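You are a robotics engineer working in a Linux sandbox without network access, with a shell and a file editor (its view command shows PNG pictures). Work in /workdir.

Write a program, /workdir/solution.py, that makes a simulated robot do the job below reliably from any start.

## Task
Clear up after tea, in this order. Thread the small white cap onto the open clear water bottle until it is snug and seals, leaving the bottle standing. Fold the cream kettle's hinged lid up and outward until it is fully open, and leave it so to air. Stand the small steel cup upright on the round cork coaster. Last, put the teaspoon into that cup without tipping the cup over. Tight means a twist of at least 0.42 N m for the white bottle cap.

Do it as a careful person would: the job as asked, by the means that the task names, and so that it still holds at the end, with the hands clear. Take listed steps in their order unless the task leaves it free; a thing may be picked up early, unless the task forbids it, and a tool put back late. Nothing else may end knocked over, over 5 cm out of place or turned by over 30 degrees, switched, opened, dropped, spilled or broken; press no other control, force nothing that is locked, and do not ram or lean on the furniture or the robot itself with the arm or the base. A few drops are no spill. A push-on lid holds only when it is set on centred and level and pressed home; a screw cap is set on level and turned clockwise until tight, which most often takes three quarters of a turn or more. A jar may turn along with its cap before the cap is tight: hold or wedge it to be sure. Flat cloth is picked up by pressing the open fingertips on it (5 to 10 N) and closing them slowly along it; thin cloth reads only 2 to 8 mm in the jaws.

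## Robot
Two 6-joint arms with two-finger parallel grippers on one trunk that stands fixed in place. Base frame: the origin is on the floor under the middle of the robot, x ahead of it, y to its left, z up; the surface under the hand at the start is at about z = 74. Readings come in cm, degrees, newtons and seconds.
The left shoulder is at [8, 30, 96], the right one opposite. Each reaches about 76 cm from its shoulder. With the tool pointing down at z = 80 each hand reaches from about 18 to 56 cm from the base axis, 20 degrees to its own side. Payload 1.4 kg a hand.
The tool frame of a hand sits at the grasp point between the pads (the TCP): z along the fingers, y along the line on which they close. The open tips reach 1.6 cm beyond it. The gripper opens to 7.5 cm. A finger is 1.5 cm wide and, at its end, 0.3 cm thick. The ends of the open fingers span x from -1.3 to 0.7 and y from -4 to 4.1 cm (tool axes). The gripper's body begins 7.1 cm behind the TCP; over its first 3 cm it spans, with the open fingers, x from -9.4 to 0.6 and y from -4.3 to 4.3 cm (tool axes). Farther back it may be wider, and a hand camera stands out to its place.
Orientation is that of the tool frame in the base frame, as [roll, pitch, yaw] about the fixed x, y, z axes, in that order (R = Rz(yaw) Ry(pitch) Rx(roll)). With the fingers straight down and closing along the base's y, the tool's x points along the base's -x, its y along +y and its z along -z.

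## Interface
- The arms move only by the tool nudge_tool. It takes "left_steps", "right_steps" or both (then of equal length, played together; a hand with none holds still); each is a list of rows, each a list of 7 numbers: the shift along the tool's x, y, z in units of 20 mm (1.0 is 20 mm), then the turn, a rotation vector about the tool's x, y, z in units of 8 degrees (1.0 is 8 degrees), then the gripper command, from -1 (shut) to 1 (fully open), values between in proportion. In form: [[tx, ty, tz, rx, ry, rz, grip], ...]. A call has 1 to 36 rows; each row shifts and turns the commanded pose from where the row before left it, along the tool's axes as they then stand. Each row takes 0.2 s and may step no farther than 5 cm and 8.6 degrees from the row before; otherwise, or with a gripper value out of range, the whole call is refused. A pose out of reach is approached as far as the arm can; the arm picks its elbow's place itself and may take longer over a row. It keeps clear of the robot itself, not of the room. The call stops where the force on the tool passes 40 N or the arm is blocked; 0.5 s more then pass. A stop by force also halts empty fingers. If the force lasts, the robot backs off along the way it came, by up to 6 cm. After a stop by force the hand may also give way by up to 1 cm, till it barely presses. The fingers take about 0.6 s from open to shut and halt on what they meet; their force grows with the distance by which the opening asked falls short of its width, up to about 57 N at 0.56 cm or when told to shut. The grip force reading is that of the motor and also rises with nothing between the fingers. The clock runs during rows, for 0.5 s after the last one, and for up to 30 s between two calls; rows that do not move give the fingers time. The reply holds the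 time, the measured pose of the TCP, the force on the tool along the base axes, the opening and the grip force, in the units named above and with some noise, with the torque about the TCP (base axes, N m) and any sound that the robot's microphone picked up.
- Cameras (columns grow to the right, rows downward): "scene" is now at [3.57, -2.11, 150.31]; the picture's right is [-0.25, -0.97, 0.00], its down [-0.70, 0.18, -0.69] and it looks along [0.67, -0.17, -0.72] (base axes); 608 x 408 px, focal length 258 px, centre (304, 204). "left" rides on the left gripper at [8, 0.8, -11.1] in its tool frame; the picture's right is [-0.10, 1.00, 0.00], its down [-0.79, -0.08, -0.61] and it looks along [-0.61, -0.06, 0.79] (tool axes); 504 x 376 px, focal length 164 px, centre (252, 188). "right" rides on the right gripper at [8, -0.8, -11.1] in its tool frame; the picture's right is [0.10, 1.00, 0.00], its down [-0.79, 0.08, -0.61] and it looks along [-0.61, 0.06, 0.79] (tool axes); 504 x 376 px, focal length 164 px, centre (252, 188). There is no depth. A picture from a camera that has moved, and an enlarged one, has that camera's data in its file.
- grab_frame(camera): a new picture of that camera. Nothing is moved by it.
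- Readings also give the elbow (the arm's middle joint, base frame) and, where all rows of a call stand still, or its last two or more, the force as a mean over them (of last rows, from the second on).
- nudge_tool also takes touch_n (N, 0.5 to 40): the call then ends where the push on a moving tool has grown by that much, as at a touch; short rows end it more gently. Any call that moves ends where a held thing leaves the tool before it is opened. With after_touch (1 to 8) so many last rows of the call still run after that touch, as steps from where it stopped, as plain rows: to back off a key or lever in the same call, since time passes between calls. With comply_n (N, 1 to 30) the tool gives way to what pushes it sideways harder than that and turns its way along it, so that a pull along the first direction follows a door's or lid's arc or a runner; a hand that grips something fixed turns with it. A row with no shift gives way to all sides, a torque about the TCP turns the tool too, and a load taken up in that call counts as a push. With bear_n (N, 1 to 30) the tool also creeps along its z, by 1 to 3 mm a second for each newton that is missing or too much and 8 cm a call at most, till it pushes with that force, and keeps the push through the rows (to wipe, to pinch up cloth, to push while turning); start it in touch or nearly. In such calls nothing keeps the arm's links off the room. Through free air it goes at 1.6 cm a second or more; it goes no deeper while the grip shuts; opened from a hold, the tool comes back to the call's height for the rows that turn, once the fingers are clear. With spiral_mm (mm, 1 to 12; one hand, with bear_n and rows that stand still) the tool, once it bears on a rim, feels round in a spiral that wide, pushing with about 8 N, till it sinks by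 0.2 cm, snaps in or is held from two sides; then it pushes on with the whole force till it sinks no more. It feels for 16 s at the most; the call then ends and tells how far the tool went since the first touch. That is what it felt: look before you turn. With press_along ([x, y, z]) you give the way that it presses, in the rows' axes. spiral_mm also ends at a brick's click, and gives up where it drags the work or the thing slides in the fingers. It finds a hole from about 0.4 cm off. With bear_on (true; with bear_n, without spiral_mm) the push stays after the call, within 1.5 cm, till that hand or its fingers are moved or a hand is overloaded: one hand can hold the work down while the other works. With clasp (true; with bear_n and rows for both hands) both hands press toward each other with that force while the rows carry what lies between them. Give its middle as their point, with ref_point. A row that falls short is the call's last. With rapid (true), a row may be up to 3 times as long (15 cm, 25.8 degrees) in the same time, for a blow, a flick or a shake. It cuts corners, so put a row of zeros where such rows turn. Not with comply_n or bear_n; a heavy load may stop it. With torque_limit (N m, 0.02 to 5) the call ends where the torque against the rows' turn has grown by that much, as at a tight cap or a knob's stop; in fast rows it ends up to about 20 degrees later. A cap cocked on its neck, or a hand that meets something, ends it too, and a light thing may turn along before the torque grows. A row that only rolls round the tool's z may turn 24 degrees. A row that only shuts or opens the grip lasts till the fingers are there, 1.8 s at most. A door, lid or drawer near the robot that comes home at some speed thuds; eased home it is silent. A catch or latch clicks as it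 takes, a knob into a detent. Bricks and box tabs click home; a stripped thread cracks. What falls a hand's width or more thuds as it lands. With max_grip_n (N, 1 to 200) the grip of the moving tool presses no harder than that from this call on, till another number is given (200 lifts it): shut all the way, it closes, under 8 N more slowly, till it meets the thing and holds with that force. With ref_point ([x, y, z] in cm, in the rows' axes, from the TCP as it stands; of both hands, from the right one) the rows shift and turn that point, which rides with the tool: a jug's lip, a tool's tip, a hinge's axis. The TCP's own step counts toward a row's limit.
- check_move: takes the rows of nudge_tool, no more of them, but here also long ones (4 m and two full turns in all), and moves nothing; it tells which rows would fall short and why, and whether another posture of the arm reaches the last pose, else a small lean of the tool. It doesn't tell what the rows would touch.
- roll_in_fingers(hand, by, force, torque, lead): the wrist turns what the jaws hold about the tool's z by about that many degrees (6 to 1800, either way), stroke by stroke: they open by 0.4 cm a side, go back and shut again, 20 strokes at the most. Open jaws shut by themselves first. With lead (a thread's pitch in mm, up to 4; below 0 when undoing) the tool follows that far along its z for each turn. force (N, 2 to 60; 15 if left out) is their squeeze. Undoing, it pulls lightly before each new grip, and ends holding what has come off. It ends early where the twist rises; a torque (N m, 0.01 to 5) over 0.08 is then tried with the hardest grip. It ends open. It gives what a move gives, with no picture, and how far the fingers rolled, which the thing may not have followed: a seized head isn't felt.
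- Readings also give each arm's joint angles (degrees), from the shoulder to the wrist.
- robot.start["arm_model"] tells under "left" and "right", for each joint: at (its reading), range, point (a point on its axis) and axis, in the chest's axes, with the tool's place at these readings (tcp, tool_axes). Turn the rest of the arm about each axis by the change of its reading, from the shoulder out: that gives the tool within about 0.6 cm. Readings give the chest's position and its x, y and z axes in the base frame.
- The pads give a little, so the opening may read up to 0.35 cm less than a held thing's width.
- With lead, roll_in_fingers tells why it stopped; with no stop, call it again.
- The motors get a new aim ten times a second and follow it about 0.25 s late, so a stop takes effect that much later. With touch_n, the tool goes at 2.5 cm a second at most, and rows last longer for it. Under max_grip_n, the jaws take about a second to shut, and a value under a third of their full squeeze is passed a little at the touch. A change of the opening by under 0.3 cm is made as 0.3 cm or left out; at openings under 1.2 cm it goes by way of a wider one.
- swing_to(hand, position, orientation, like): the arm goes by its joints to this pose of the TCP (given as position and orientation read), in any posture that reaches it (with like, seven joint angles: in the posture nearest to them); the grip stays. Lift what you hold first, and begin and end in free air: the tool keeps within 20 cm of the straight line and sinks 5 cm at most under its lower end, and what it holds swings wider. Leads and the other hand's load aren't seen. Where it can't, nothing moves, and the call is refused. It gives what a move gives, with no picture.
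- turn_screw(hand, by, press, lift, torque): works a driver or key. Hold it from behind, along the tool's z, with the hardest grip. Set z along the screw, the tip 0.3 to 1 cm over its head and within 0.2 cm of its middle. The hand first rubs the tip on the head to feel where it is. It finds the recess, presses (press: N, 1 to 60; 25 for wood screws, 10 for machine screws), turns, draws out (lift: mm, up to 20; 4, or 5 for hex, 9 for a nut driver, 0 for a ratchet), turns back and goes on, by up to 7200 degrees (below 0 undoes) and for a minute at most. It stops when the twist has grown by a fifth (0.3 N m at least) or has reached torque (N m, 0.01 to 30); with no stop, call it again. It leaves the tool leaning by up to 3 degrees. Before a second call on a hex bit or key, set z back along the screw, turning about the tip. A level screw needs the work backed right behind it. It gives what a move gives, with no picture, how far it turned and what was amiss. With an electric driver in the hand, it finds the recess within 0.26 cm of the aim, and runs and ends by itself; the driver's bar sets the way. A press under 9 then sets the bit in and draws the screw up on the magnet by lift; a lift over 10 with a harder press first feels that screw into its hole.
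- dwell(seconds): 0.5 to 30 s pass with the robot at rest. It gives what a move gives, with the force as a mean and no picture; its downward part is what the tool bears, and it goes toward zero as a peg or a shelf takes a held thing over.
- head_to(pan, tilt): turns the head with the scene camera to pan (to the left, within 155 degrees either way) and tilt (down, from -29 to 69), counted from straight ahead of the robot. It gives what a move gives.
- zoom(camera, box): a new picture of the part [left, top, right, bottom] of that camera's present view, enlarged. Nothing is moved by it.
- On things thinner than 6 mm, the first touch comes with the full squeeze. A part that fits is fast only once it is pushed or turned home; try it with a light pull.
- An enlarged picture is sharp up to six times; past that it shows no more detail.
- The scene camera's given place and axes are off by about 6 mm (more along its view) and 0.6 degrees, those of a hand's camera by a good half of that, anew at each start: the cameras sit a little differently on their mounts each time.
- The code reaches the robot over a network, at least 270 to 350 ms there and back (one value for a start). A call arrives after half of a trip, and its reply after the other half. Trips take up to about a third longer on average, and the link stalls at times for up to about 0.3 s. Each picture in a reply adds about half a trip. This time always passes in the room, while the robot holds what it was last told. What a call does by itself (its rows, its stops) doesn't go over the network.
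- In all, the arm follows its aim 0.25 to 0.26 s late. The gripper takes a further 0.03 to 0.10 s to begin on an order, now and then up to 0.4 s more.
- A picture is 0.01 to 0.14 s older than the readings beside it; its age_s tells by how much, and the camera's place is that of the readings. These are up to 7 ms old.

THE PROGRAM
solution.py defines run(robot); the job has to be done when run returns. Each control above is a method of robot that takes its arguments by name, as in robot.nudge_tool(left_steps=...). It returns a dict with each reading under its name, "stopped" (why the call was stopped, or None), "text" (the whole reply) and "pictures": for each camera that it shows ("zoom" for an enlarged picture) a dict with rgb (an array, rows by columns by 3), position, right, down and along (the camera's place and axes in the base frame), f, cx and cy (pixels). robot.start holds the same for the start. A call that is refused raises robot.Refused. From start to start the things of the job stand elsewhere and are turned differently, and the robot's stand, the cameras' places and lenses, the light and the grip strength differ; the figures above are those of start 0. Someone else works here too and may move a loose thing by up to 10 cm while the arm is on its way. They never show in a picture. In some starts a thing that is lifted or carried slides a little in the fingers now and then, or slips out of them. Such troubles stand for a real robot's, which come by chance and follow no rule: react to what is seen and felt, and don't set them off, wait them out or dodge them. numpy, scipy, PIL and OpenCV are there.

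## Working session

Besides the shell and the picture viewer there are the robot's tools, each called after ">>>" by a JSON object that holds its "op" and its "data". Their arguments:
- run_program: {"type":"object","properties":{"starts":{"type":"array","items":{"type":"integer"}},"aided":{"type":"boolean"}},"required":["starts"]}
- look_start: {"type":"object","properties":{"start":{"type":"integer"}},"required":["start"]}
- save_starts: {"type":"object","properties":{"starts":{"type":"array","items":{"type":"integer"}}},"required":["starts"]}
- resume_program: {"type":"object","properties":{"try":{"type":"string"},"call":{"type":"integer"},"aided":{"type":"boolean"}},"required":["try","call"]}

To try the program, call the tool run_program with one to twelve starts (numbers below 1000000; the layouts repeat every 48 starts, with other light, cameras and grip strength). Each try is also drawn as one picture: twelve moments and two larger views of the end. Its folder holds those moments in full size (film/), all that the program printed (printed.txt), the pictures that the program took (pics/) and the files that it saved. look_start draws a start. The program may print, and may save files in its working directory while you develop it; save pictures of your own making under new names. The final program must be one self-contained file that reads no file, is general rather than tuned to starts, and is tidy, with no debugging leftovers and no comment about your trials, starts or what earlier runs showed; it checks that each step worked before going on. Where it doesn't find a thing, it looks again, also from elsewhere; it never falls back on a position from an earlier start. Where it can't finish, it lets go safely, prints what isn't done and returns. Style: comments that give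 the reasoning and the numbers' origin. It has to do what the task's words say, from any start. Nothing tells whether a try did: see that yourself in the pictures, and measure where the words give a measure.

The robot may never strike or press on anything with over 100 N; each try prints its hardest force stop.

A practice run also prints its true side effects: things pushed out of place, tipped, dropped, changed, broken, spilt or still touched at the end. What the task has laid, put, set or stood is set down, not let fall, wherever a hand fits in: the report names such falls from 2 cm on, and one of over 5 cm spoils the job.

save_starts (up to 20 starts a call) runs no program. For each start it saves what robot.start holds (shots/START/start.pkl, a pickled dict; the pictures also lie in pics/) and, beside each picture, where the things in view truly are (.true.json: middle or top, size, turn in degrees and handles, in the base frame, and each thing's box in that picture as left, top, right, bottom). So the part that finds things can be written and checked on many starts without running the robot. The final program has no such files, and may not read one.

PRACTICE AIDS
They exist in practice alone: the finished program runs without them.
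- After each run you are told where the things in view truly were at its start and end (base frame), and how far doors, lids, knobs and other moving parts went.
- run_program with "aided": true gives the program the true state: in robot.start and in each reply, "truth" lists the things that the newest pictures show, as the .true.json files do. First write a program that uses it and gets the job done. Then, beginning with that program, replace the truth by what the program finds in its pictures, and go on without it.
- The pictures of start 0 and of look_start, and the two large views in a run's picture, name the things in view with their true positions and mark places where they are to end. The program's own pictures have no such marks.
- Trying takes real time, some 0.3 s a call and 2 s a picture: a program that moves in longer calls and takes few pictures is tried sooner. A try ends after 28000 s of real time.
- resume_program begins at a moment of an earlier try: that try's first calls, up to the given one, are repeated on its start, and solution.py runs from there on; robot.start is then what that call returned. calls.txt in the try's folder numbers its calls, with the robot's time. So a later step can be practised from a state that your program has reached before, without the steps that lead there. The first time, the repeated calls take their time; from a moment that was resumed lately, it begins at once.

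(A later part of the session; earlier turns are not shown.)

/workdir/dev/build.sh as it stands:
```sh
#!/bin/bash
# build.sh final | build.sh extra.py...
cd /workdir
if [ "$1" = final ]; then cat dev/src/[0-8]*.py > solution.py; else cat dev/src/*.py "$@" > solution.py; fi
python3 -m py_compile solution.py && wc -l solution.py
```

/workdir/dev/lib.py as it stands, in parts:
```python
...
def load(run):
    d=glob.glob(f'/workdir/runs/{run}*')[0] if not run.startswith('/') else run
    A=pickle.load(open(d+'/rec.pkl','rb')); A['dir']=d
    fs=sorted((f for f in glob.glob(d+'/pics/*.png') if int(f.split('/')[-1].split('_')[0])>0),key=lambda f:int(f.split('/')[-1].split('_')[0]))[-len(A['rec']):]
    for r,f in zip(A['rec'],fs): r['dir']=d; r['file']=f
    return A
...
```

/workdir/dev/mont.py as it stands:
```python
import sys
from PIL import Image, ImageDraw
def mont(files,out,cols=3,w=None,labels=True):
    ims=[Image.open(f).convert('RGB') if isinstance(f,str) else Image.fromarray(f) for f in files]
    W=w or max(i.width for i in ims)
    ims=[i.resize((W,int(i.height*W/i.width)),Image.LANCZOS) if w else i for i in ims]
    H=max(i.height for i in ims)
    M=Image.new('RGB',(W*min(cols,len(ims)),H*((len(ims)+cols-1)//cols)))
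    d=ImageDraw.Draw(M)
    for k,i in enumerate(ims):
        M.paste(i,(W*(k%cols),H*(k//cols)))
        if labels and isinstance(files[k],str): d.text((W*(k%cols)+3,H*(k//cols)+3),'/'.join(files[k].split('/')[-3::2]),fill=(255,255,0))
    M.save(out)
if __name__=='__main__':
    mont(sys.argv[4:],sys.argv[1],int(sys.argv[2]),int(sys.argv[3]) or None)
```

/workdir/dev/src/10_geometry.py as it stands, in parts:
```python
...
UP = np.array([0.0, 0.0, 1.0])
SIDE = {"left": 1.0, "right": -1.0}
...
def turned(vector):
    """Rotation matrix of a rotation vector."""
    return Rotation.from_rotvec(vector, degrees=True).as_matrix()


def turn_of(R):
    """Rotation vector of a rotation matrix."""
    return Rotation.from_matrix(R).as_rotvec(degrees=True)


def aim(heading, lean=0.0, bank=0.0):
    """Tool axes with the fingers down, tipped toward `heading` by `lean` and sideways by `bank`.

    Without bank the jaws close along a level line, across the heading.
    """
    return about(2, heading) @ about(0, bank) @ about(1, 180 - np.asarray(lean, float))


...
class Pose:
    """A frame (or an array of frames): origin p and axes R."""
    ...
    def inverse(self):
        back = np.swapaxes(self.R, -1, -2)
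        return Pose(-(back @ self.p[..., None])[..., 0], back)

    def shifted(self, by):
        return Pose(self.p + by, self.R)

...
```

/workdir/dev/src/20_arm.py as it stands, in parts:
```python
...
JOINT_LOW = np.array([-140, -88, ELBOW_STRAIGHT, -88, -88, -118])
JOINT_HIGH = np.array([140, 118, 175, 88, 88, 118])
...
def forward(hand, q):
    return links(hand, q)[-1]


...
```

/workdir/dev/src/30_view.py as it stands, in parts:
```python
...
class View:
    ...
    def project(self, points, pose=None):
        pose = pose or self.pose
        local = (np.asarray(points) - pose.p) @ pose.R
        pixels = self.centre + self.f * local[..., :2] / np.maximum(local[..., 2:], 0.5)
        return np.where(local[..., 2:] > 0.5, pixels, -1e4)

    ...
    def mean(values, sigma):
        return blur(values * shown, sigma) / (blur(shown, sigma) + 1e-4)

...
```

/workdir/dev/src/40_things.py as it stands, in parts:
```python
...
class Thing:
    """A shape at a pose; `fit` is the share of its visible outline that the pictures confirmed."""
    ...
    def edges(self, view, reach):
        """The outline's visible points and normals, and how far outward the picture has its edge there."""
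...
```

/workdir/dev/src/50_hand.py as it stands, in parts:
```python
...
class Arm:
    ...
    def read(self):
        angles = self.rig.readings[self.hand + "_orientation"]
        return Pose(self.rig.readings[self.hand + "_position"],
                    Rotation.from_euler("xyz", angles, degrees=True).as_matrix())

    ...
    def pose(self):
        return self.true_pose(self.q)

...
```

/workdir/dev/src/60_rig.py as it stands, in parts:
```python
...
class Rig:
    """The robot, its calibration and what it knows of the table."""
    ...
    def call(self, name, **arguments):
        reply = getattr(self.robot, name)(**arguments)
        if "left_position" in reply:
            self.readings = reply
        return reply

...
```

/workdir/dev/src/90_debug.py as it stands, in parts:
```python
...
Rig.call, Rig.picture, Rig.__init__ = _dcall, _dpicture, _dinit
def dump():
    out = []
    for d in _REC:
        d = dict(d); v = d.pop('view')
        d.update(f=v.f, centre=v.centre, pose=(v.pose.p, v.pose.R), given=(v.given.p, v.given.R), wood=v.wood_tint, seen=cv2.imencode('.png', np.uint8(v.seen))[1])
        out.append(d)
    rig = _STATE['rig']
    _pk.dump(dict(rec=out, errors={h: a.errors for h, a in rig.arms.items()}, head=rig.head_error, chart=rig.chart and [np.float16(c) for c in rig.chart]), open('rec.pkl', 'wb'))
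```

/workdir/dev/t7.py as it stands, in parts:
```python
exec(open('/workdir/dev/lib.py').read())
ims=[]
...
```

```bash
cd /workdir && cat > dev/sh.py <<'E'
"""sh.py run first_call [last_call] : montage of the program's pictures"""
exec(open('/workdir/dev/lib.py').read())
A=load(sys.argv[1]); a=int(sys.argv[2]); b=int(sys.argv[3]) if len(sys.argv)>3 else 9999
cams=sys.argv[4].split(',') if len(sys.argv)>4 else ['left','right','scene']
ims=[]
for r in A['rec']:
    if a<=r['n']<=b and r['cam'] in cams:
        im=np.array(Image.open(r['file']).convert('RGB'))
        if 'draw' in r:
            for x in r['draw'][0]: cv2.circle(im,(int(x[0]),int(x[1])),1,(0,255,0),-1)
            for x in r['draw'][1]: cv2.circle(im,(int(x[0]),int(x[1])),1,(0,120,255),-1)
        im=cv2.resize(im,(456,int(456*im.shape[0]/im.shape[1])),interpolation=cv2.INTER_AREA)
        cv2.putText(im,f"{r['n']} {r['cam']} {r.get('note','')}",(3,14),0,0.45,(255,255,0),1); ims.append(im)
mont(ims[:16],'/workdir/dev/v.png',4,456); print(len(ims))
E
python3 - <<'E'
p='/workdir/dev/src/90_debug.py'; s=open(p).read()
s=s.replace("def dump():",'''_fitted=Thing.fitted
def _dfitted(self,views,*a,**k):
    t=_fitted(self,views,*a,**k)
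    for v in views:
        for d in _REC[::-1]:
            if d['view'] is v:
                p,n,o,_=t.edges(v,0.25); d['draw']=(v.project(p),v.project((p+n*o[:,None])[o<9])); d['note']=f'{t.fit:.2f} {t.shown:.2f}'; d['thing']=(t.p,t.pose.R); break
    return t
Thing.fitted=_dfitted
def dump():''')
open(p,'w').write(s)
E
sed -n '/^kettle/,$p' runs/011_start0/log.txt | cut -c1-230; python3 dev/sh.py 011_start0 68 112
```

```text
kettle [ 65.7  -10.34  74.  ] 0.86 1.0
bottle [46.05  2.23 74.  ] 1.0 1.0
coaster [48.32 -8.84 74.  ] 0.92 1.0
cup [ 47.43 -33.58  74.  ] 1.0 1.0
spoon [ 37.07 -13.07  74.  ] 0.88 1.0
cap [55.9  15.94 74.  ] 1.0 1.0
hold 70.0 78.0 11.3 2.0877501978177118
  #57 90.0 r n=1 [ 28.77 -37.99  97.49] F [-2.8, 1.3, -1.5] T [0.06, 0.01, 0.03] g 7.5 0.1  
  #58 94.9 r n=20 [43.96 -5.23 85.35] F [-0.2, 0.4, 3.9] T [-0.04, 0.13, -0.06] g 7.5 0.1  
  #59 95.9 r n=1 [43.45 -4.92 85.18] F [0.9, 0.1, 2.4] T [-0.02, 0.08, 0.03] g 7.5 0.1  
  #60 97.1 r n=1 [43.36 -4.79 85.05] F [-0.3, -1.1, -0.9] T [0.07, -0.05, 0.04] g 7.5 0.0  
  #61 98.1 r n=1 [43.37 -4.85 85.  ] F [-2.2, -0.4, 2.7] T [-0.02, -0.02, -0.03] g 7.5 0.2  
  #62 99.2 r n=1 [43.39 -4.89 84.99] F [-1.3, -0.8, 0.1] T [0.02, -0.05, -0.01] g 7.5 0.0  
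  #63 100.3 r n=1 [43.49 -4.85 85.16] F [-1.3, -0.4, 2.0] T [0.0, -0.03, -0.04] g 7.5 0.0  
bottle [46.04  2.23 74.  ] [46.05  2.23 74.  ] 1.0 1.0
  #66 102.8 r n=3 [44.64 -1.66 85.23] F [-3.0, -2.5, 2.7] T [0.02, -0.12, 0.05] g 7.5 0.1  
  #67 103.9 r n=1 [44.67 -1.53 85.14] F [-2.5, -1.7, 1.4] T [0.03, -0.05, 0.06] g 7.5 0.1  
  #69 106.7 r n=7 [45.81  1.68 85.19] F [-2.7, -2.6, 2.9] T [0.04, -0.1, 0.05] g 7.5 0.0 {'touch_n': 8} 
  #70 107.7 r n=1 [45.89  1.71 85.15] F [-2.7, -2.1, 2.1] T [0.03, -0.06, 0.03] g 7.5 0.0  
  #72 109.8 r n=1 [45.86  1.85 84.98] F [-0.4, -0.7, 4.4] T [-0.08, 0.04, 0.11] g 6.69 15.8 {'max_grip_n': 18} 
held [46.13  2.22 74.  ] 0.9696969696969697 0.6923076923076923 6.69
sweeps [[0.0, 0.0], [0.0, 0.0], [0.0, 0.0], [0.0, 0.0], [-80.0, -90.0], [-75.0, -100.0], [-70.0, -105.0], [-70.0, -105.0], [-65.0, -105.0], [-65.0, -105.0], [-65.0, -110.0], [-60.0, -110.0]]
cap 0.0 40.0 3.284599843492984 40.0
  #75 112.2 l n=1 [28.23 39.28 97.76] F [-0.6, -0.6, 0.3] T [0.0, 0.0, 0.05] g 6.51 0.0  
  #76 115.9 l n=14 [54.95 16.22 81.95] F [-5.2, 1.9, 2.1] T [-0.02, 0.1, -0.09] g 6.51 0.0  
cap seen [55.89 15.93 74.  ] [55.88 15.92 74.  ] 1.0 1.0
  #79 118.6 l n=3 [55.42 15.89 78.42] F [0.4, 0.6, 3.8] T [0.0, 0.15, -0.03] g 6.51 0.1  
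  #80 119.7 l n=1 [55.12 15.94 78.05] F [0.7, 1.5, 1.4] T [0.03, 0.01, -0.04] g 6.51 0.1  
  #81 120.7 l n=1 [54.65 16.07 77.61] F [2.2, 0.3, 1.0] T [0.01, 0.07, -0.02] g 6.51 0.0  
  #82 122.0 l n=1 [54.75 15.95 77.71] F [0.0, -0.2, 1.2] T [0.04, 0.08, 0.07] g 6.51 0.0  
  #83 123.0 l n=1 [54.79 15.87 77.76] F [-2.9, 1.0, 0.4] T [-0.04, 0.01, -0.02] g 6.51 0.1  
  #84 124.1 l n=1 [55.04 15.85 77.94] F [1.4, -1.2, -0.3] T [0.04, 0.03, 0.02] g 6.51 0.1  
  #85 125.2 l n=1 [55.   15.87 77.92] F [0.9, -1.1, -1.0] T [0.0, -0.06, 0.01] g 6.51 0.0  
cap seen [56.05 15.99 74.  ] 0.7547169811320755 1.0
  #87 127.6 l n=5 [55.4  15.79 76.75] F [-0.9, 0.8, 2.1] T [0.03, 0.07, 0.0] g 6.51 0.0 {'touch_n': 6} 
  #88 128.7 l n=1 [54.98 15.97 75.62] F [-1.0, 0.5, 0.9] T [0.0, 0.05, -0.03] g 6.51 0.0  
  #89 129.7 l n=1 [55.   15.98 75.63] F [-5.4, 1.1, 1.4] T [-0.01, -0.04, -0.04] g 6.51 0.0  
  #90 130.8 l n=1 [55.16 15.98 75.77] F [-0.3, -0.6, 1.3] T [0.04, 0.07, -0.03] g 6.51 0.0  
  #91 133.4 l n=1 [55.18 15.99 75.77] F [0.1, -1.5, -0.2] T [0.01, 0.04, 0.01] g 4.2 16.3 {'max_grip_n': 20} 
  #92 134.9 l n=3 [54.87 16.13 78.67] F [0.0, -1.2, -3.0] T [-0.04, -0.11, 0.04] g 4.2 16.7  
sweep -65.0 -105.0 held [ 0.47 -0.    1.92]
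  #93 139.3 l n=17 [46.07  3.28 97.42] F [-3.1, 2.4, -1.8] T [0.01, -0.1, 0.08] g 4.2 15.9  
  #94 140.6 l n=2 [45.7   3.01 95.36] F [6.2, -1.7, 2.1] T [0.07, 0.05, 0.0] g 4.2 16.5  
  #95 141.6 l n=1 [45.73  3.   95.16] F [0.1, 0.8, 1.4] T [0.08, 0.03, 0.06] g 4.2 16.3  
  #96 142.7 l n=1 [45.76  2.9  94.6 ] F [-1.5, 1.4, 0.2] T [0.03, -0.03, 0.07] g 4.2 16.3  
  #97 143.7 l n=1 [45.74  2.89 94.56] F [-4.0, 1.9, -0.2] T [-0.05, -0.03, 0.04] g 4.2 16.7  
  #98 144.8 l n=1 [45.68  2.99 94.51] F [-2.7, 1.2, -1.3] T [-0.03, 0.0, 0.03] g 4.2 16.7  
  #99 145.9 l n=1 [45.78  3.   94.58] F [-0.4, 1.1, -1.2] T [-0.01, 0.0, -0.01] g 4.2 16.6  
  #100 146.9 l n=1 [45.78  3.   94.58] F [-0.3, 0.1, 0.0] T [-0.01, -0.02, -0.02] g 4.2 16.4  
STATE [-0.6865397511428325, 0.44375030357586465, -0.528520007215529, -2.4570665576961153, -2.0027212064170965, 2.958399925440625, -0.17438660272052517, -0.0628339837994866, 0.012990602860310493, -0.08882415452098535, -0.0145107686
  #104 149.9 l n=15 [45.79  3.01 94.57] F [0.0, 0.3, 0.2] T [0.03, 0.01, -0.04] g 4.2 16.1 {'touch_n': 4} stopped in row 2 (left hand): the force on the tool changed by as much as was asked; the commanded pose now lies on the row'
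cap z [ 0.04 -0.   18.8 ]
  #107 153.7 l n=9 [46.17  3.07 94.63] F [-4.2, 0.5, -0.4] T [0.06, -0.02, 0.01] g 4.2 16.7 {'torque_limit': 0.55} 
stroke 0 None -100.92799872449974 [-0.12 -0.   18.85]
  #109 155.5 l n=1 [46.18  3.04 94.68] F [-5.4, 1.2, -1.5] T [0.01, -0.04, -0.01] g 6.0 0.1  
  #110 158.1 l n=9 [45.98  3.06 93.87] F [4.2, 0.0, 2.2] T [0.0, 0.06, -0.06] g 6.0 0.1  
  #111 159.2 l n=1 [45.76  3.06 94.61] F [6.1, -1.2, 0.9] T [0.0, 0.04, -0.05] g 6.0 0.0  
  #112 162.5 l n=1 [46.31  3.17 95.14] F [2.9, -0.5, 0.5] T [0.03, -0.08, 0.03] g 0.0 23.4 {'max_grip_n': 30} 
  #113 165.3 l n=10 [46.21  3.01 95.2 ] F [-10.5, 2.5, -2.9] T [0.07, -0.06, 0.08] g 0.0 24.0 {'torque_limit': 0.55} 
stroke 1 None -101.28219782950954 [-0.13 -0.05 19.43]
  #115 167.3 l n=1 [46.19  2.97 95.25] F [-5.6, 2.2, -2.2] T [0.02, -0.02, 0.03] g 6.03 0.1  
  #116 170.0 l n=9 [46.    3.16 94.34] F [6.4, -0.5, 0.9] T [0.03, 0.05, -0.08] g 6.03 0.1  
  #117 171.1 l n=1 [45.78  3.   95.14] F [2.9, -0.5, -0.9] T [-0.07, -0.02, -0.04] g 6.03 0.1  
  #118 174.5 l n=1 [45.71  3.06 95.21] F [3.5, -1.3, 0.6] T [0.03, -0.02, 0.05] g 0.0 22.8 {'max_grip_n': 30} 
  #119 177.2 l n=9 [46.01  2.99 95.79] F [-9.8, 2.0, -3.0] T [0.03, -0.03, 0.07] g 0.0 22.9 {'torque_limit': 0.55} 
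stroke 2 None -101.52046465371778 [-0.27 -0.09 20.02]
  #121 179.2 l n=1 [46.02  2.9  95.79] F [-6.5, 1.1, -2.3] T [0.01, -0.05, 0.06] g 5.97 0.0  
  #122 181.9 l n=9 [45.98  3.18 94.52] F [5.4, -1.2, 1.4] T [0.01, 0.06, -0.09] g 5.97 0.0  
  #123 182.9 l n=1 [45.8   3.02 95.28] F [5.0, -2.0, 0.6] T [-0.01, 0.03, -0.07] g 5.97 0.1  
  #124 186.2 l n=1 [45.67  3.09 95.18] F [0.7, -0.6, -1.3] T [0.01, -0.01, -0.03] g 0.0 13.6 {'max_grip_n': 30} 
  #125 188.8 l n=9 [46.11  3.   95.85] F [-10.9, 2.5, -3.4] T [0.05, -0.05, 0.08] g 0.0 13.6 {'torque_limit': 0.55} 
stroke 3 None -102.05236201599094 [-0.16 -0.09 20.09]
  #127 190.8 l n=1 [46.1   3.   95.92] F [-6.2, 1.5, -1.7] T [0.06, -0.03, 0.02] g 5.97 0.0  
  #128 193.6 l n=9 [45.99  3.06 94.42] F [-0.8, 1.7, 0.2] T [-0.08, -0.01, -0.02] g 5.97 0.0  
  #129 194.7 l n=1 [45.77  3.03 95.02] F [3.4, -0.5, -1.0] T [-0.03, -0.03, 0.01] g 5.97 0.2  
  #130 195.8 l n=1 [45.74  3.05 95.35] F [5.6, -1.4, 0.4] T [0.03, 0.03, -0.04] g 5.97 0.1  
  #131 196.8 l n=1 [45.76  3.04 95.26] F [2.1, -1.3, -0.1] T [0.04, 0.02, 0.03] g 5.97 0.1  
  #132 197.9 l n=1 [45.74  3.09 95.27] F [-0.1, 0.8, -0.3] T [0.04, -0.03, 0.07] g 5.97 0.0  
  #133 198.9 l n=1 [45.68  3.01 95.28] F [-1.1, 0.0, -0.5] T [0.03, 0.04, 0.04] g 5.97 0.0  
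  #134 200.0 l n=1 [45.69  3.02 95.29] F [-2.3, 2.1, -1.3] T [0.03, 0.0, 0.03] g 5.97 0.1  
  #135 203.0 l n=1 [45.77  2.88 95.36] F [-0.4, 0.6, -0.9] T [-0.02, -0.02, -0.05] g 0.0 43.6 {'max_grip_n': 30} 
  #136 205.8 l n=9 [46.21  2.86 95.49] F [0.2, -1.7, -0.3] T [0.11, -0.03, 0.04] g 0.0 44.2 {'torque_limit': 0.55} 
stroke 4 None -101.84925865440631 [-0.08 -0.21 19.72]
  #138 207.8 l n=1 [46.17  2.84 95.45] F [-3.5, 0.8, -1.1] T [0.01, 0.0, 0.03] g 6.03 0.0  
  #139 210.5 l n=9 [46.02  3.08 94.81] F [4.7, -2.1, 1.8] T [-0.02, 0.08, -0.08] g 6.03 0.0  
  #140 211.5 l n=1 [45.81  3.01 95.31] F [4.9, -1.4, 0.8] T [0.01, 0.01, -0.03] g 6.03 0.2  
  #141 214.8 l n=1 [45.76  3.05 95.37] F [5.6, -1.1, 0.5] T [0.02, 0.03, 0.02] g 0.0 23.0 {'max_grip_n': 30} 
  #142 216.2 l n=1 [45.76  3.06 95.32] F [3.7, -2.0, 0.5] T [0.04, -0.03, 0.02] g 6.54 0.0  
  #143 217.9 l n=4 [ 45.7    3.08 100.05] F [-1.9, 0.5, -3.3] T [-0.01, -0.07, -0.02] g 6.54 0.0  
  #144 219.1 r n=1 [45.83  1.85 84.98] F [-1.2, -0.5, -0.5] T [0.0, -0.04, 0.01] g 7.47 0.0  
  #145 221.0 r n=5 [43.75 -4.35 86.24] F [2.8, 2.0, -2.8] T [0.01, -0.03, -0.08] g 7.47 0.1  Traceback (most recent call last):
  File "/workdir/dev/sh.py", line 2, in <module>
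    exec(open('/workdir/dev/lib.py').read())
    ~~~~^^^^^^^^^^^^^^^^^^^^^^^^^^^^^^^^^^^^
  File "<string>", line 5, in <module>
  File "/workdir/dev/src/65_find.py", line 2
    def look(self, name, camera="scene", guess=None, ways=ON_TABLE):
IndentationError: unexpected indent
```

View /workdir/dev/v.png

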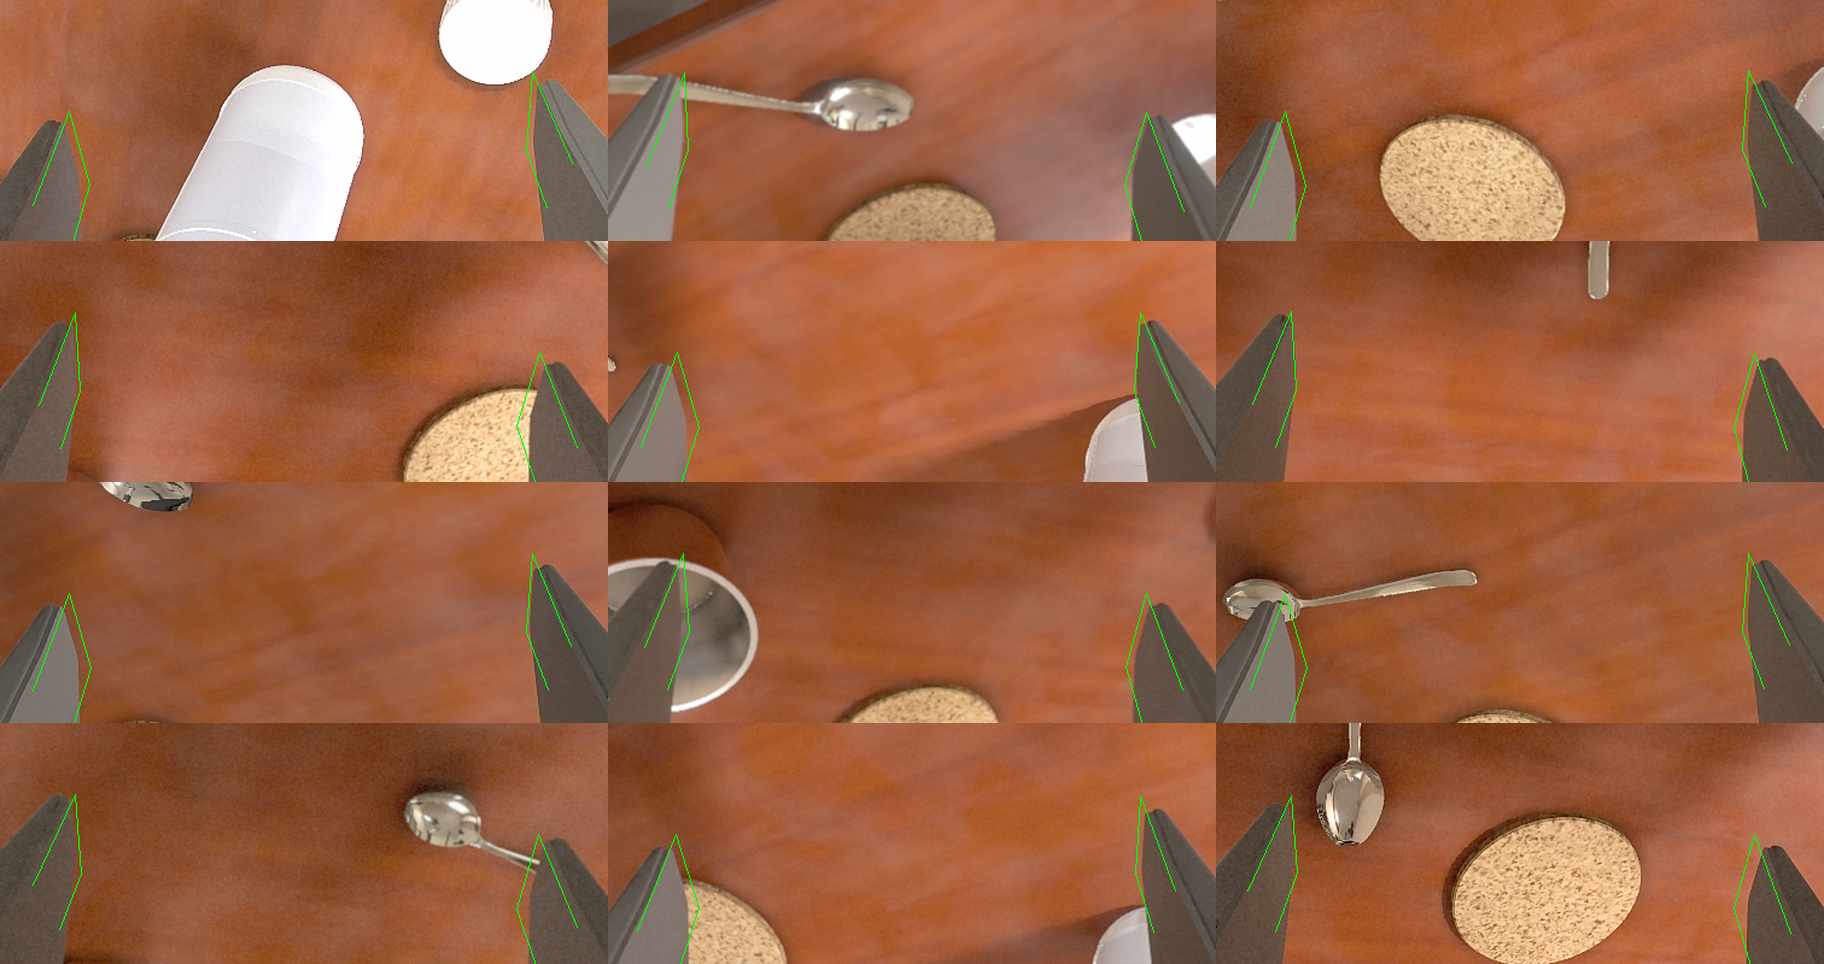

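```bash
cd /workdir && sed -i "s|^for _f in sorted.*|exec(compile(''.join(open(_f).read() for _f in sorted(glob.glob('/workdir/dev/src/[0-8]*.py'))),'src','exec'))\ndef log(*a): pass|" dev/lib.py && python3 dev/sh.py 011_start0 62 147; grep "#104" runs/011_start0/log.txt | cut -c100-; sed -n '104,112p' runs/011_start0/calls.txt | cut -c1-250
```

```text
20
n': 4} stopped in row 2 (left hand): the force on the tool changed by as much as was asked; the commanded pose now lies on the row's line, as far along as the tool got
104 149.9 s nudge_tool
105 150.2 s zoom
106 150.8 s zoom
107 153.7 s nudge_tool
108 154.0 s zoom
109 155.5 s nudge_tool
110 158.1 s nudge_tool
111 159.2 s nudge_tool
112 162.5 s nudge_tool
```

View /workdir/dev/v.png

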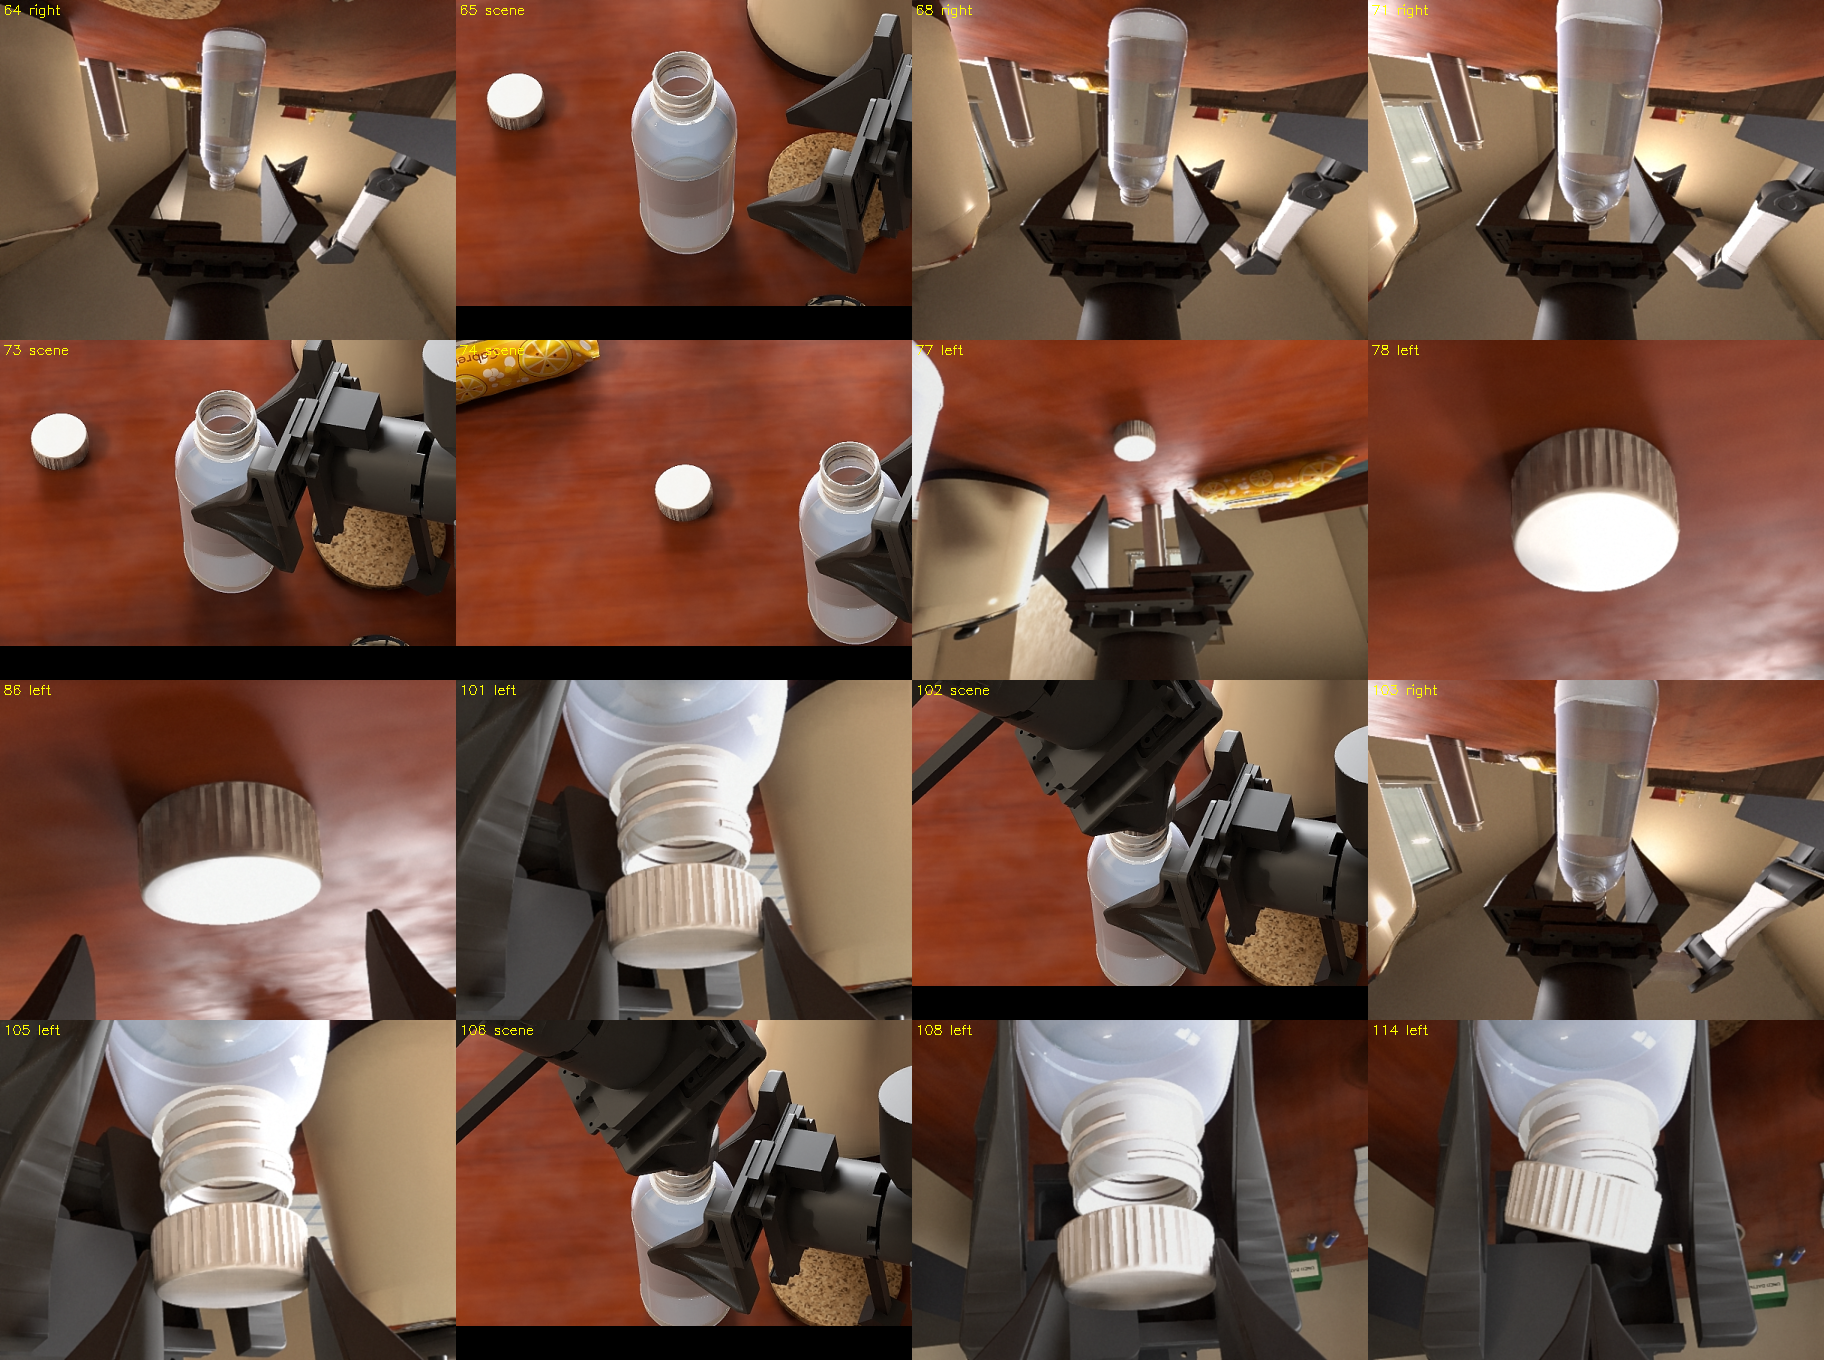

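```bash
cd /workdir && cat > dev/e6.py <<'E'
def run(robot):
    rig=Rig(robot); out=[]
    for h,arm in rig.arms.items():
        rng=np.random.default_rng(1); s=SIDE[h]
        # commanded pose assumed = reading at the start (offset unknown but constant)
        C=[arm.read]
        def go(P,step=1.5,turn=5,**k):
            class Fake: pass
            here=C[0]; shift,spin=P.p-here.p,turn_of(here.R.T@P.R)
            n=int(max(1,np.ceil(np.linalg.norm(shift)/step),np.ceil(np.linalg.norm(spin)/turn)))
            rows=[[float(v) for v in (*((here.R@turned(spin*i/n)).T@shift/n/2),*(spin/n/8),1)] for i in range(n)]
            r=rig.call('nudge_tool',**{h+'_steps':rows},**k); C[0]=P
            out.append(dict(h=h,qc=inverse(h,P),q=arm.q,F=r[h+'_force'],T=r[h+'_ft_torque'],n=n,stop=r['stopped'],t=r['time_s']))
        go(C[0].shifted(12*UP))
        for P in (Pose([36,24*s,100],aim(0,10)),Pose([52,22*s,103],aim(-15*s,45)),Pose([58,24*s,104],aim(0,80))):
            go(P,step=3,turn=7); q0=inverse(h,P)
            for k in range(26):
                amp=[4,4,1,0.4,0.4,2][k%6]
                qn=inverse(h,C[0])+rng.normal(size=6)*amp; qn=q0+np.clip(qn-q0,-6,6)*[1,.6,.6,1,2,2]; qn=np.clip(qn,JOINT_LOW+4,JOINT_HIGH-4) if k%6<2 else np.clip(inverse(h,C[0])+rng.normal(size=6)*amp,JOINT_LOW+4,JOINT_HIGH-4)
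                go(forward(h,qn))
                if k%7==0: go(C[0])
        go(Pose([27,38*s,100],aim(15*s)),step=3,turn=7)
    _pk.dump(out,open('fr.pkl','wb'))
E
dev/build.sh dev/e6.py
```

```text
1062 solution.py
```

>>> {"op": "run_program", "data": {"starts": [0,5]}}

```text
start 0: the program ran to its end; ended at 244 s after 190 calls; force stops 0; side effects: none; picture: runs/012_start0/film.png
truly, at the start (base frame, cm): water bottle middle [45.2, 2.3, 82.9], turned 82.0 degrees; kettle lid middle [65.2, -9.9, 93.9], turned to -0.0 degrees (shut 0.0, open 82.0); steel cup middle [46.9, -33.3, 76.6], turned 36.0 degrees; coaster middle [47.6, -8.7, 74.3], turned 169.0 degrees; teaspoon middle [36.5, -13.0, 74.7], turned 81.0 degrees; white bottle cap middle [54.9, 16.0, 74.8], turned -180.0 degrees; wipe pack lid middle [69.5, 36.5, 79.0], turned to -0.0 degrees (shut 0.0, open 150.0); wet wipe pack middle [69.5, 36.5, 76.6], turned 112.0 degrees; battery middle [55.5, -56.0, 74.5], turned 90.0 degrees; battery middle [58.0, -56.0, 74.5], turned -100.0 degrees; kettle switch middle [70.4, -19.7, 76.2], turned to -0.0 degrees (shut 0.0, open 14.0); kettle middle [68.0, -10.0, 83.8], turned 0.0 degrees; drying cloth middle [72.9, -42.2, 74.1], its own corners [[83.5, -26.3, 74.2], [57.9, -31.3, 74.5], [62.7, -57.2, 74.1], [88.2, -52.1, 74.3]], 100% lying open; used battery box middle [53.0, -65.5, 76.2], turned -180.0 degrees
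truly, at the end (base frame, cm): water bottle middle [45.2, 2.3, 82.9], turned 82.0 degrees; kettle lid middle [65.2, -9.9, 93.9], turned to -0.0 degrees (shut 0.0, open 82.0); steel cup middle [46.9, -33.3, 76.6], turned 36.0 degrees; coaster middle [47.6, -8.7, 74.3], turned 169.0 degrees; teaspoon middle [36.5, -13.0, 74.7], turned 81.0 degrees; battery middle [55.5, -56.0, 74.5], turned 90.0 degrees; battery middle [58.0, -56.0, 74.5], turned -100.0 degrees; white bottle cap middle [54.9, 16.0, 74.8], turned -180.0 degrees
truly, parts that move: kettle lid turns from 0 (shut) to 82 (open) degrees: -0 at the start, -0 to -0 on the way, -0 at the end; wipe pack lid turns from 0 (shut) to 150 (open) degrees: -0 at the start, -0 to -0 on the way, -0 at the end; kettle switch turns from 0 (shut) to 14 (open) degrees: -0 at the start, -0 to -0 on the way, -0 at the end

start 5: the program ran to its end; ended at 240 s after 190 calls; force stops 0; side effects: none; picture: runs/012_start5/film.png
truly, at the start (base frame, cm): water bottle middle [38.9, 8.8, 82.9], turned 59.0 degrees; kettle lid middle [61.6, -4.9, 93.9], turned to -0.0 degrees (shut 0.0, open 82.0); steel cup middle [44.8, -27.7, 76.6], turned 5.0 degrees; coaster middle [45.0, -6.5, 74.3], turned 6.0 degrees; teaspoon middle [28.0, -7.2, 74.7], turned 84.0 degrees; white bottle cap middle [51.3, 21.0, 74.8], turned -180.0 degrees; battery middle [55.5, -51.0, 74.5], turned 90.0 degrees; battery middle [58.0, -51.0, 74.5], turned -100.0 degrees; wipe pack lid middle [69.5, 41.5, 79.0], turned to -0.0 degrees (shut 0.0, open 150.0); kettle switch middle [66.8, -14.7, 76.2], turned to -0.0 degrees (shut 0.0, open 14.0); wet wipe pack middle [69.5, 41.5, 76.6], turned 112.0 degrees; kettle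 middle [64.4, -5.0, 83.8], turned 0.0 degrees; used battery box middle [53.0, -60.5, 76.2], turned -180.0 degrees; drying cloth middle [72.9, -37.2, 74.1], its own corners [[83.5, -21.3, 74.2], [57.9, -26.3, 74.5], [62.7, -52.2, 74.1], [88.2, -47.1, 74.3]], 100% lying open
truly, at the end (base frame, cm): water bottle middle [38.9, 8.8, 82.9], turned 59.0 degrees; kettle lid middle [61.6, -4.9, 93.9], turned to -0.0 degrees (shut 0.0, open 82.0); steel cup middle [44.8, -27.7, 76.6], turned 5.0 degrees; coaster middle [45.0, -6.5, 74.3], turned 6.0 degrees; teaspoon middle [28.0, -7.2, 74.7], turned 84.0 degrees; white bottle cap middle [51.3, 21.0, 74.8], turned -180.0 degrees; battery middle [55.5, -51.0, 74.5], turned 90.0 degrees; used battery box middle [53.0, -60.5, 76.2], turned -180.0 degrees; battery middle [58.0, -51.0, 74.5], turned -100.0 degrees
truly, parts that move: kettle lid turns from 0 (shut) to 82 (open) degrees: -0 at the start, -0 to -0 on the way, -0 at the end; wipe pack lid turns from 0 (shut) to 150 (open) degrees: -0 at the start, -0 to -0 on the way, -0 at the end; kettle switch turns from 0 (shut) to 14 (open) degrees: -0 at the start, -0 to -0 on the way, -0 at the end
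```

```bash
cd /workdir && ls runs/012_start0 runs/012_start5 && cat > dev/t8.py <<'E'
exec(open('/workdir/dev/lib.py').read())
ims=[]
for run in ('012_start0','012_start5'):
    D=pickle.load(open(f'/workdir/runs/{run}/fr.pkl','rb'))
    for h in ('left','right'):
        d=[x for x in D if x['h']==h]; qc=np.array([x['qc'] for x in d]); q=np.array([x['q'] for x in d]); e=qc-q
        dq=np.diff(q,axis=0); dc=np.diff(qc,axis=0); print(run,h,[x['stop'] for x in d if x['stop']])
        im=np.full((300,1800,3),255,np.uint8)
        for j in range(6):
            cv2.line(im,(j*300+150,0),(j*300+150,300),(200,200,200)); cv2.line(im,(j*300,150),(j*300+300,150),(200,200,200)); cv2.line(im,(j*300,0),(j*300,300),(0,0,0))
            for k in range(len(dq)):
                c=[(255,0,0),(0,160,0),(0,0,255)][min(k//31,2)]
                cv2.circle(im,(int(j*300+150+45*np.arcsinh(dq[k,j]*2)*0.7),int(150-e[k+1,j]*70)),2,c,-1)
            up,dn=dq[:,j]>0.3,dq[:,j]<-0.3
            print('  ',j,'up %.2f+-%.2f dn %.2f+-%.2f'%(e[1:][up,j].mean(),e[1:][up,j].std(),e[1:][dn,j].mean(),e[1:][dn,j].std()))
        z=np.abs(dc).max(1)<1e-6; print('  creep',np.abs(dq[z]).mean(0),np.abs(dq[z]).max(0))
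        ims.append(im)
mont(ims,'dev/v.png',1,1800)
E
python3 dev/t8.py
```

```text
runs/012_start0:
calls.txt
film
film.png
fr.pkl
log.txt
pics
printed.txt
solution.py

runs/012_start5:
calls.txt
film
film.png
fr.pkl
log.txt
pics
printed.txt
solution.py
012_start0 left []
   0 up 0.11+-0.09 dn -0.34+-0.10
   1 up 0.64+-0.19 dn -0.44+-0.39
   2 up 0.25+-0.19 dn -0.49+-0.32
   3 up 0.29+-0.28 dn -0.49+-0.25
   4 up 0.05+-0.19 dn -0.40+-0.19
   5 up 0.13+-0.23 dn -0.31+-0.15
  creep [0.02 0.04 0.05 0.05 0.02 0.02] [0.12 0.29 0.19 0.15 0.13 0.05]
012_start0 right []
   0 up 0.23+-0.10 dn -0.08+-0.06
   1 up 0.57+-0.15 dn -0.51+-0.42
   2 up 0.21+-0.24 dn -0.52+-0.24
   3 up 0.38+-0.26 dn -0.36+-0.23
   4 up 0.34+-0.18 dn -0.18+-0.12
   5 up 0.23+-0.16 dn -0.25+-0.11
  creep [0.03 0.04 0.04 0.05 0.05 0.04] [0.12 0.23 0.11 0.13 0.12 0.13]
012_start5 left []
   0 up 0.17+-0.15 dn -0.23+-0.13
   1 up 0.50+-0.28 dn -0.56+-0.34
   2 up 0.29+-0.33 dn -0.29+-0.33
   3 up 0.19+-0.30 dn -0.53+-0.23
   4 up 0.13+-0.20 dn -0.36+-0.16
   5 up 0.31+-0.17 dn -0.34+-0.17
  creep [0.02 0.02 0.02 0.02 0.02 0.02] [0.09 0.16 0.04 0.04 0.06 0.11]
012_start5 right []
   0 up 0.36+-0.15 dn -0.11+-0.14
   1 up 0.56+-0.23 dn -0.38+-0.38
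   2 up 0.17+-0.32 dn -0.59+-0.25
   3 up 0.29+-0.30 dn -0.26+-0.29
   4 up 0.33+-0.19 dn -0.25+-0.13
   5 up 0.30+-0.16 dn -0.24+-0.16
  creep [0.05 0.04 0.07 0.06 0.05 0.03] [0.18 0.13 0.2  0.16 0.12 0.09]
```

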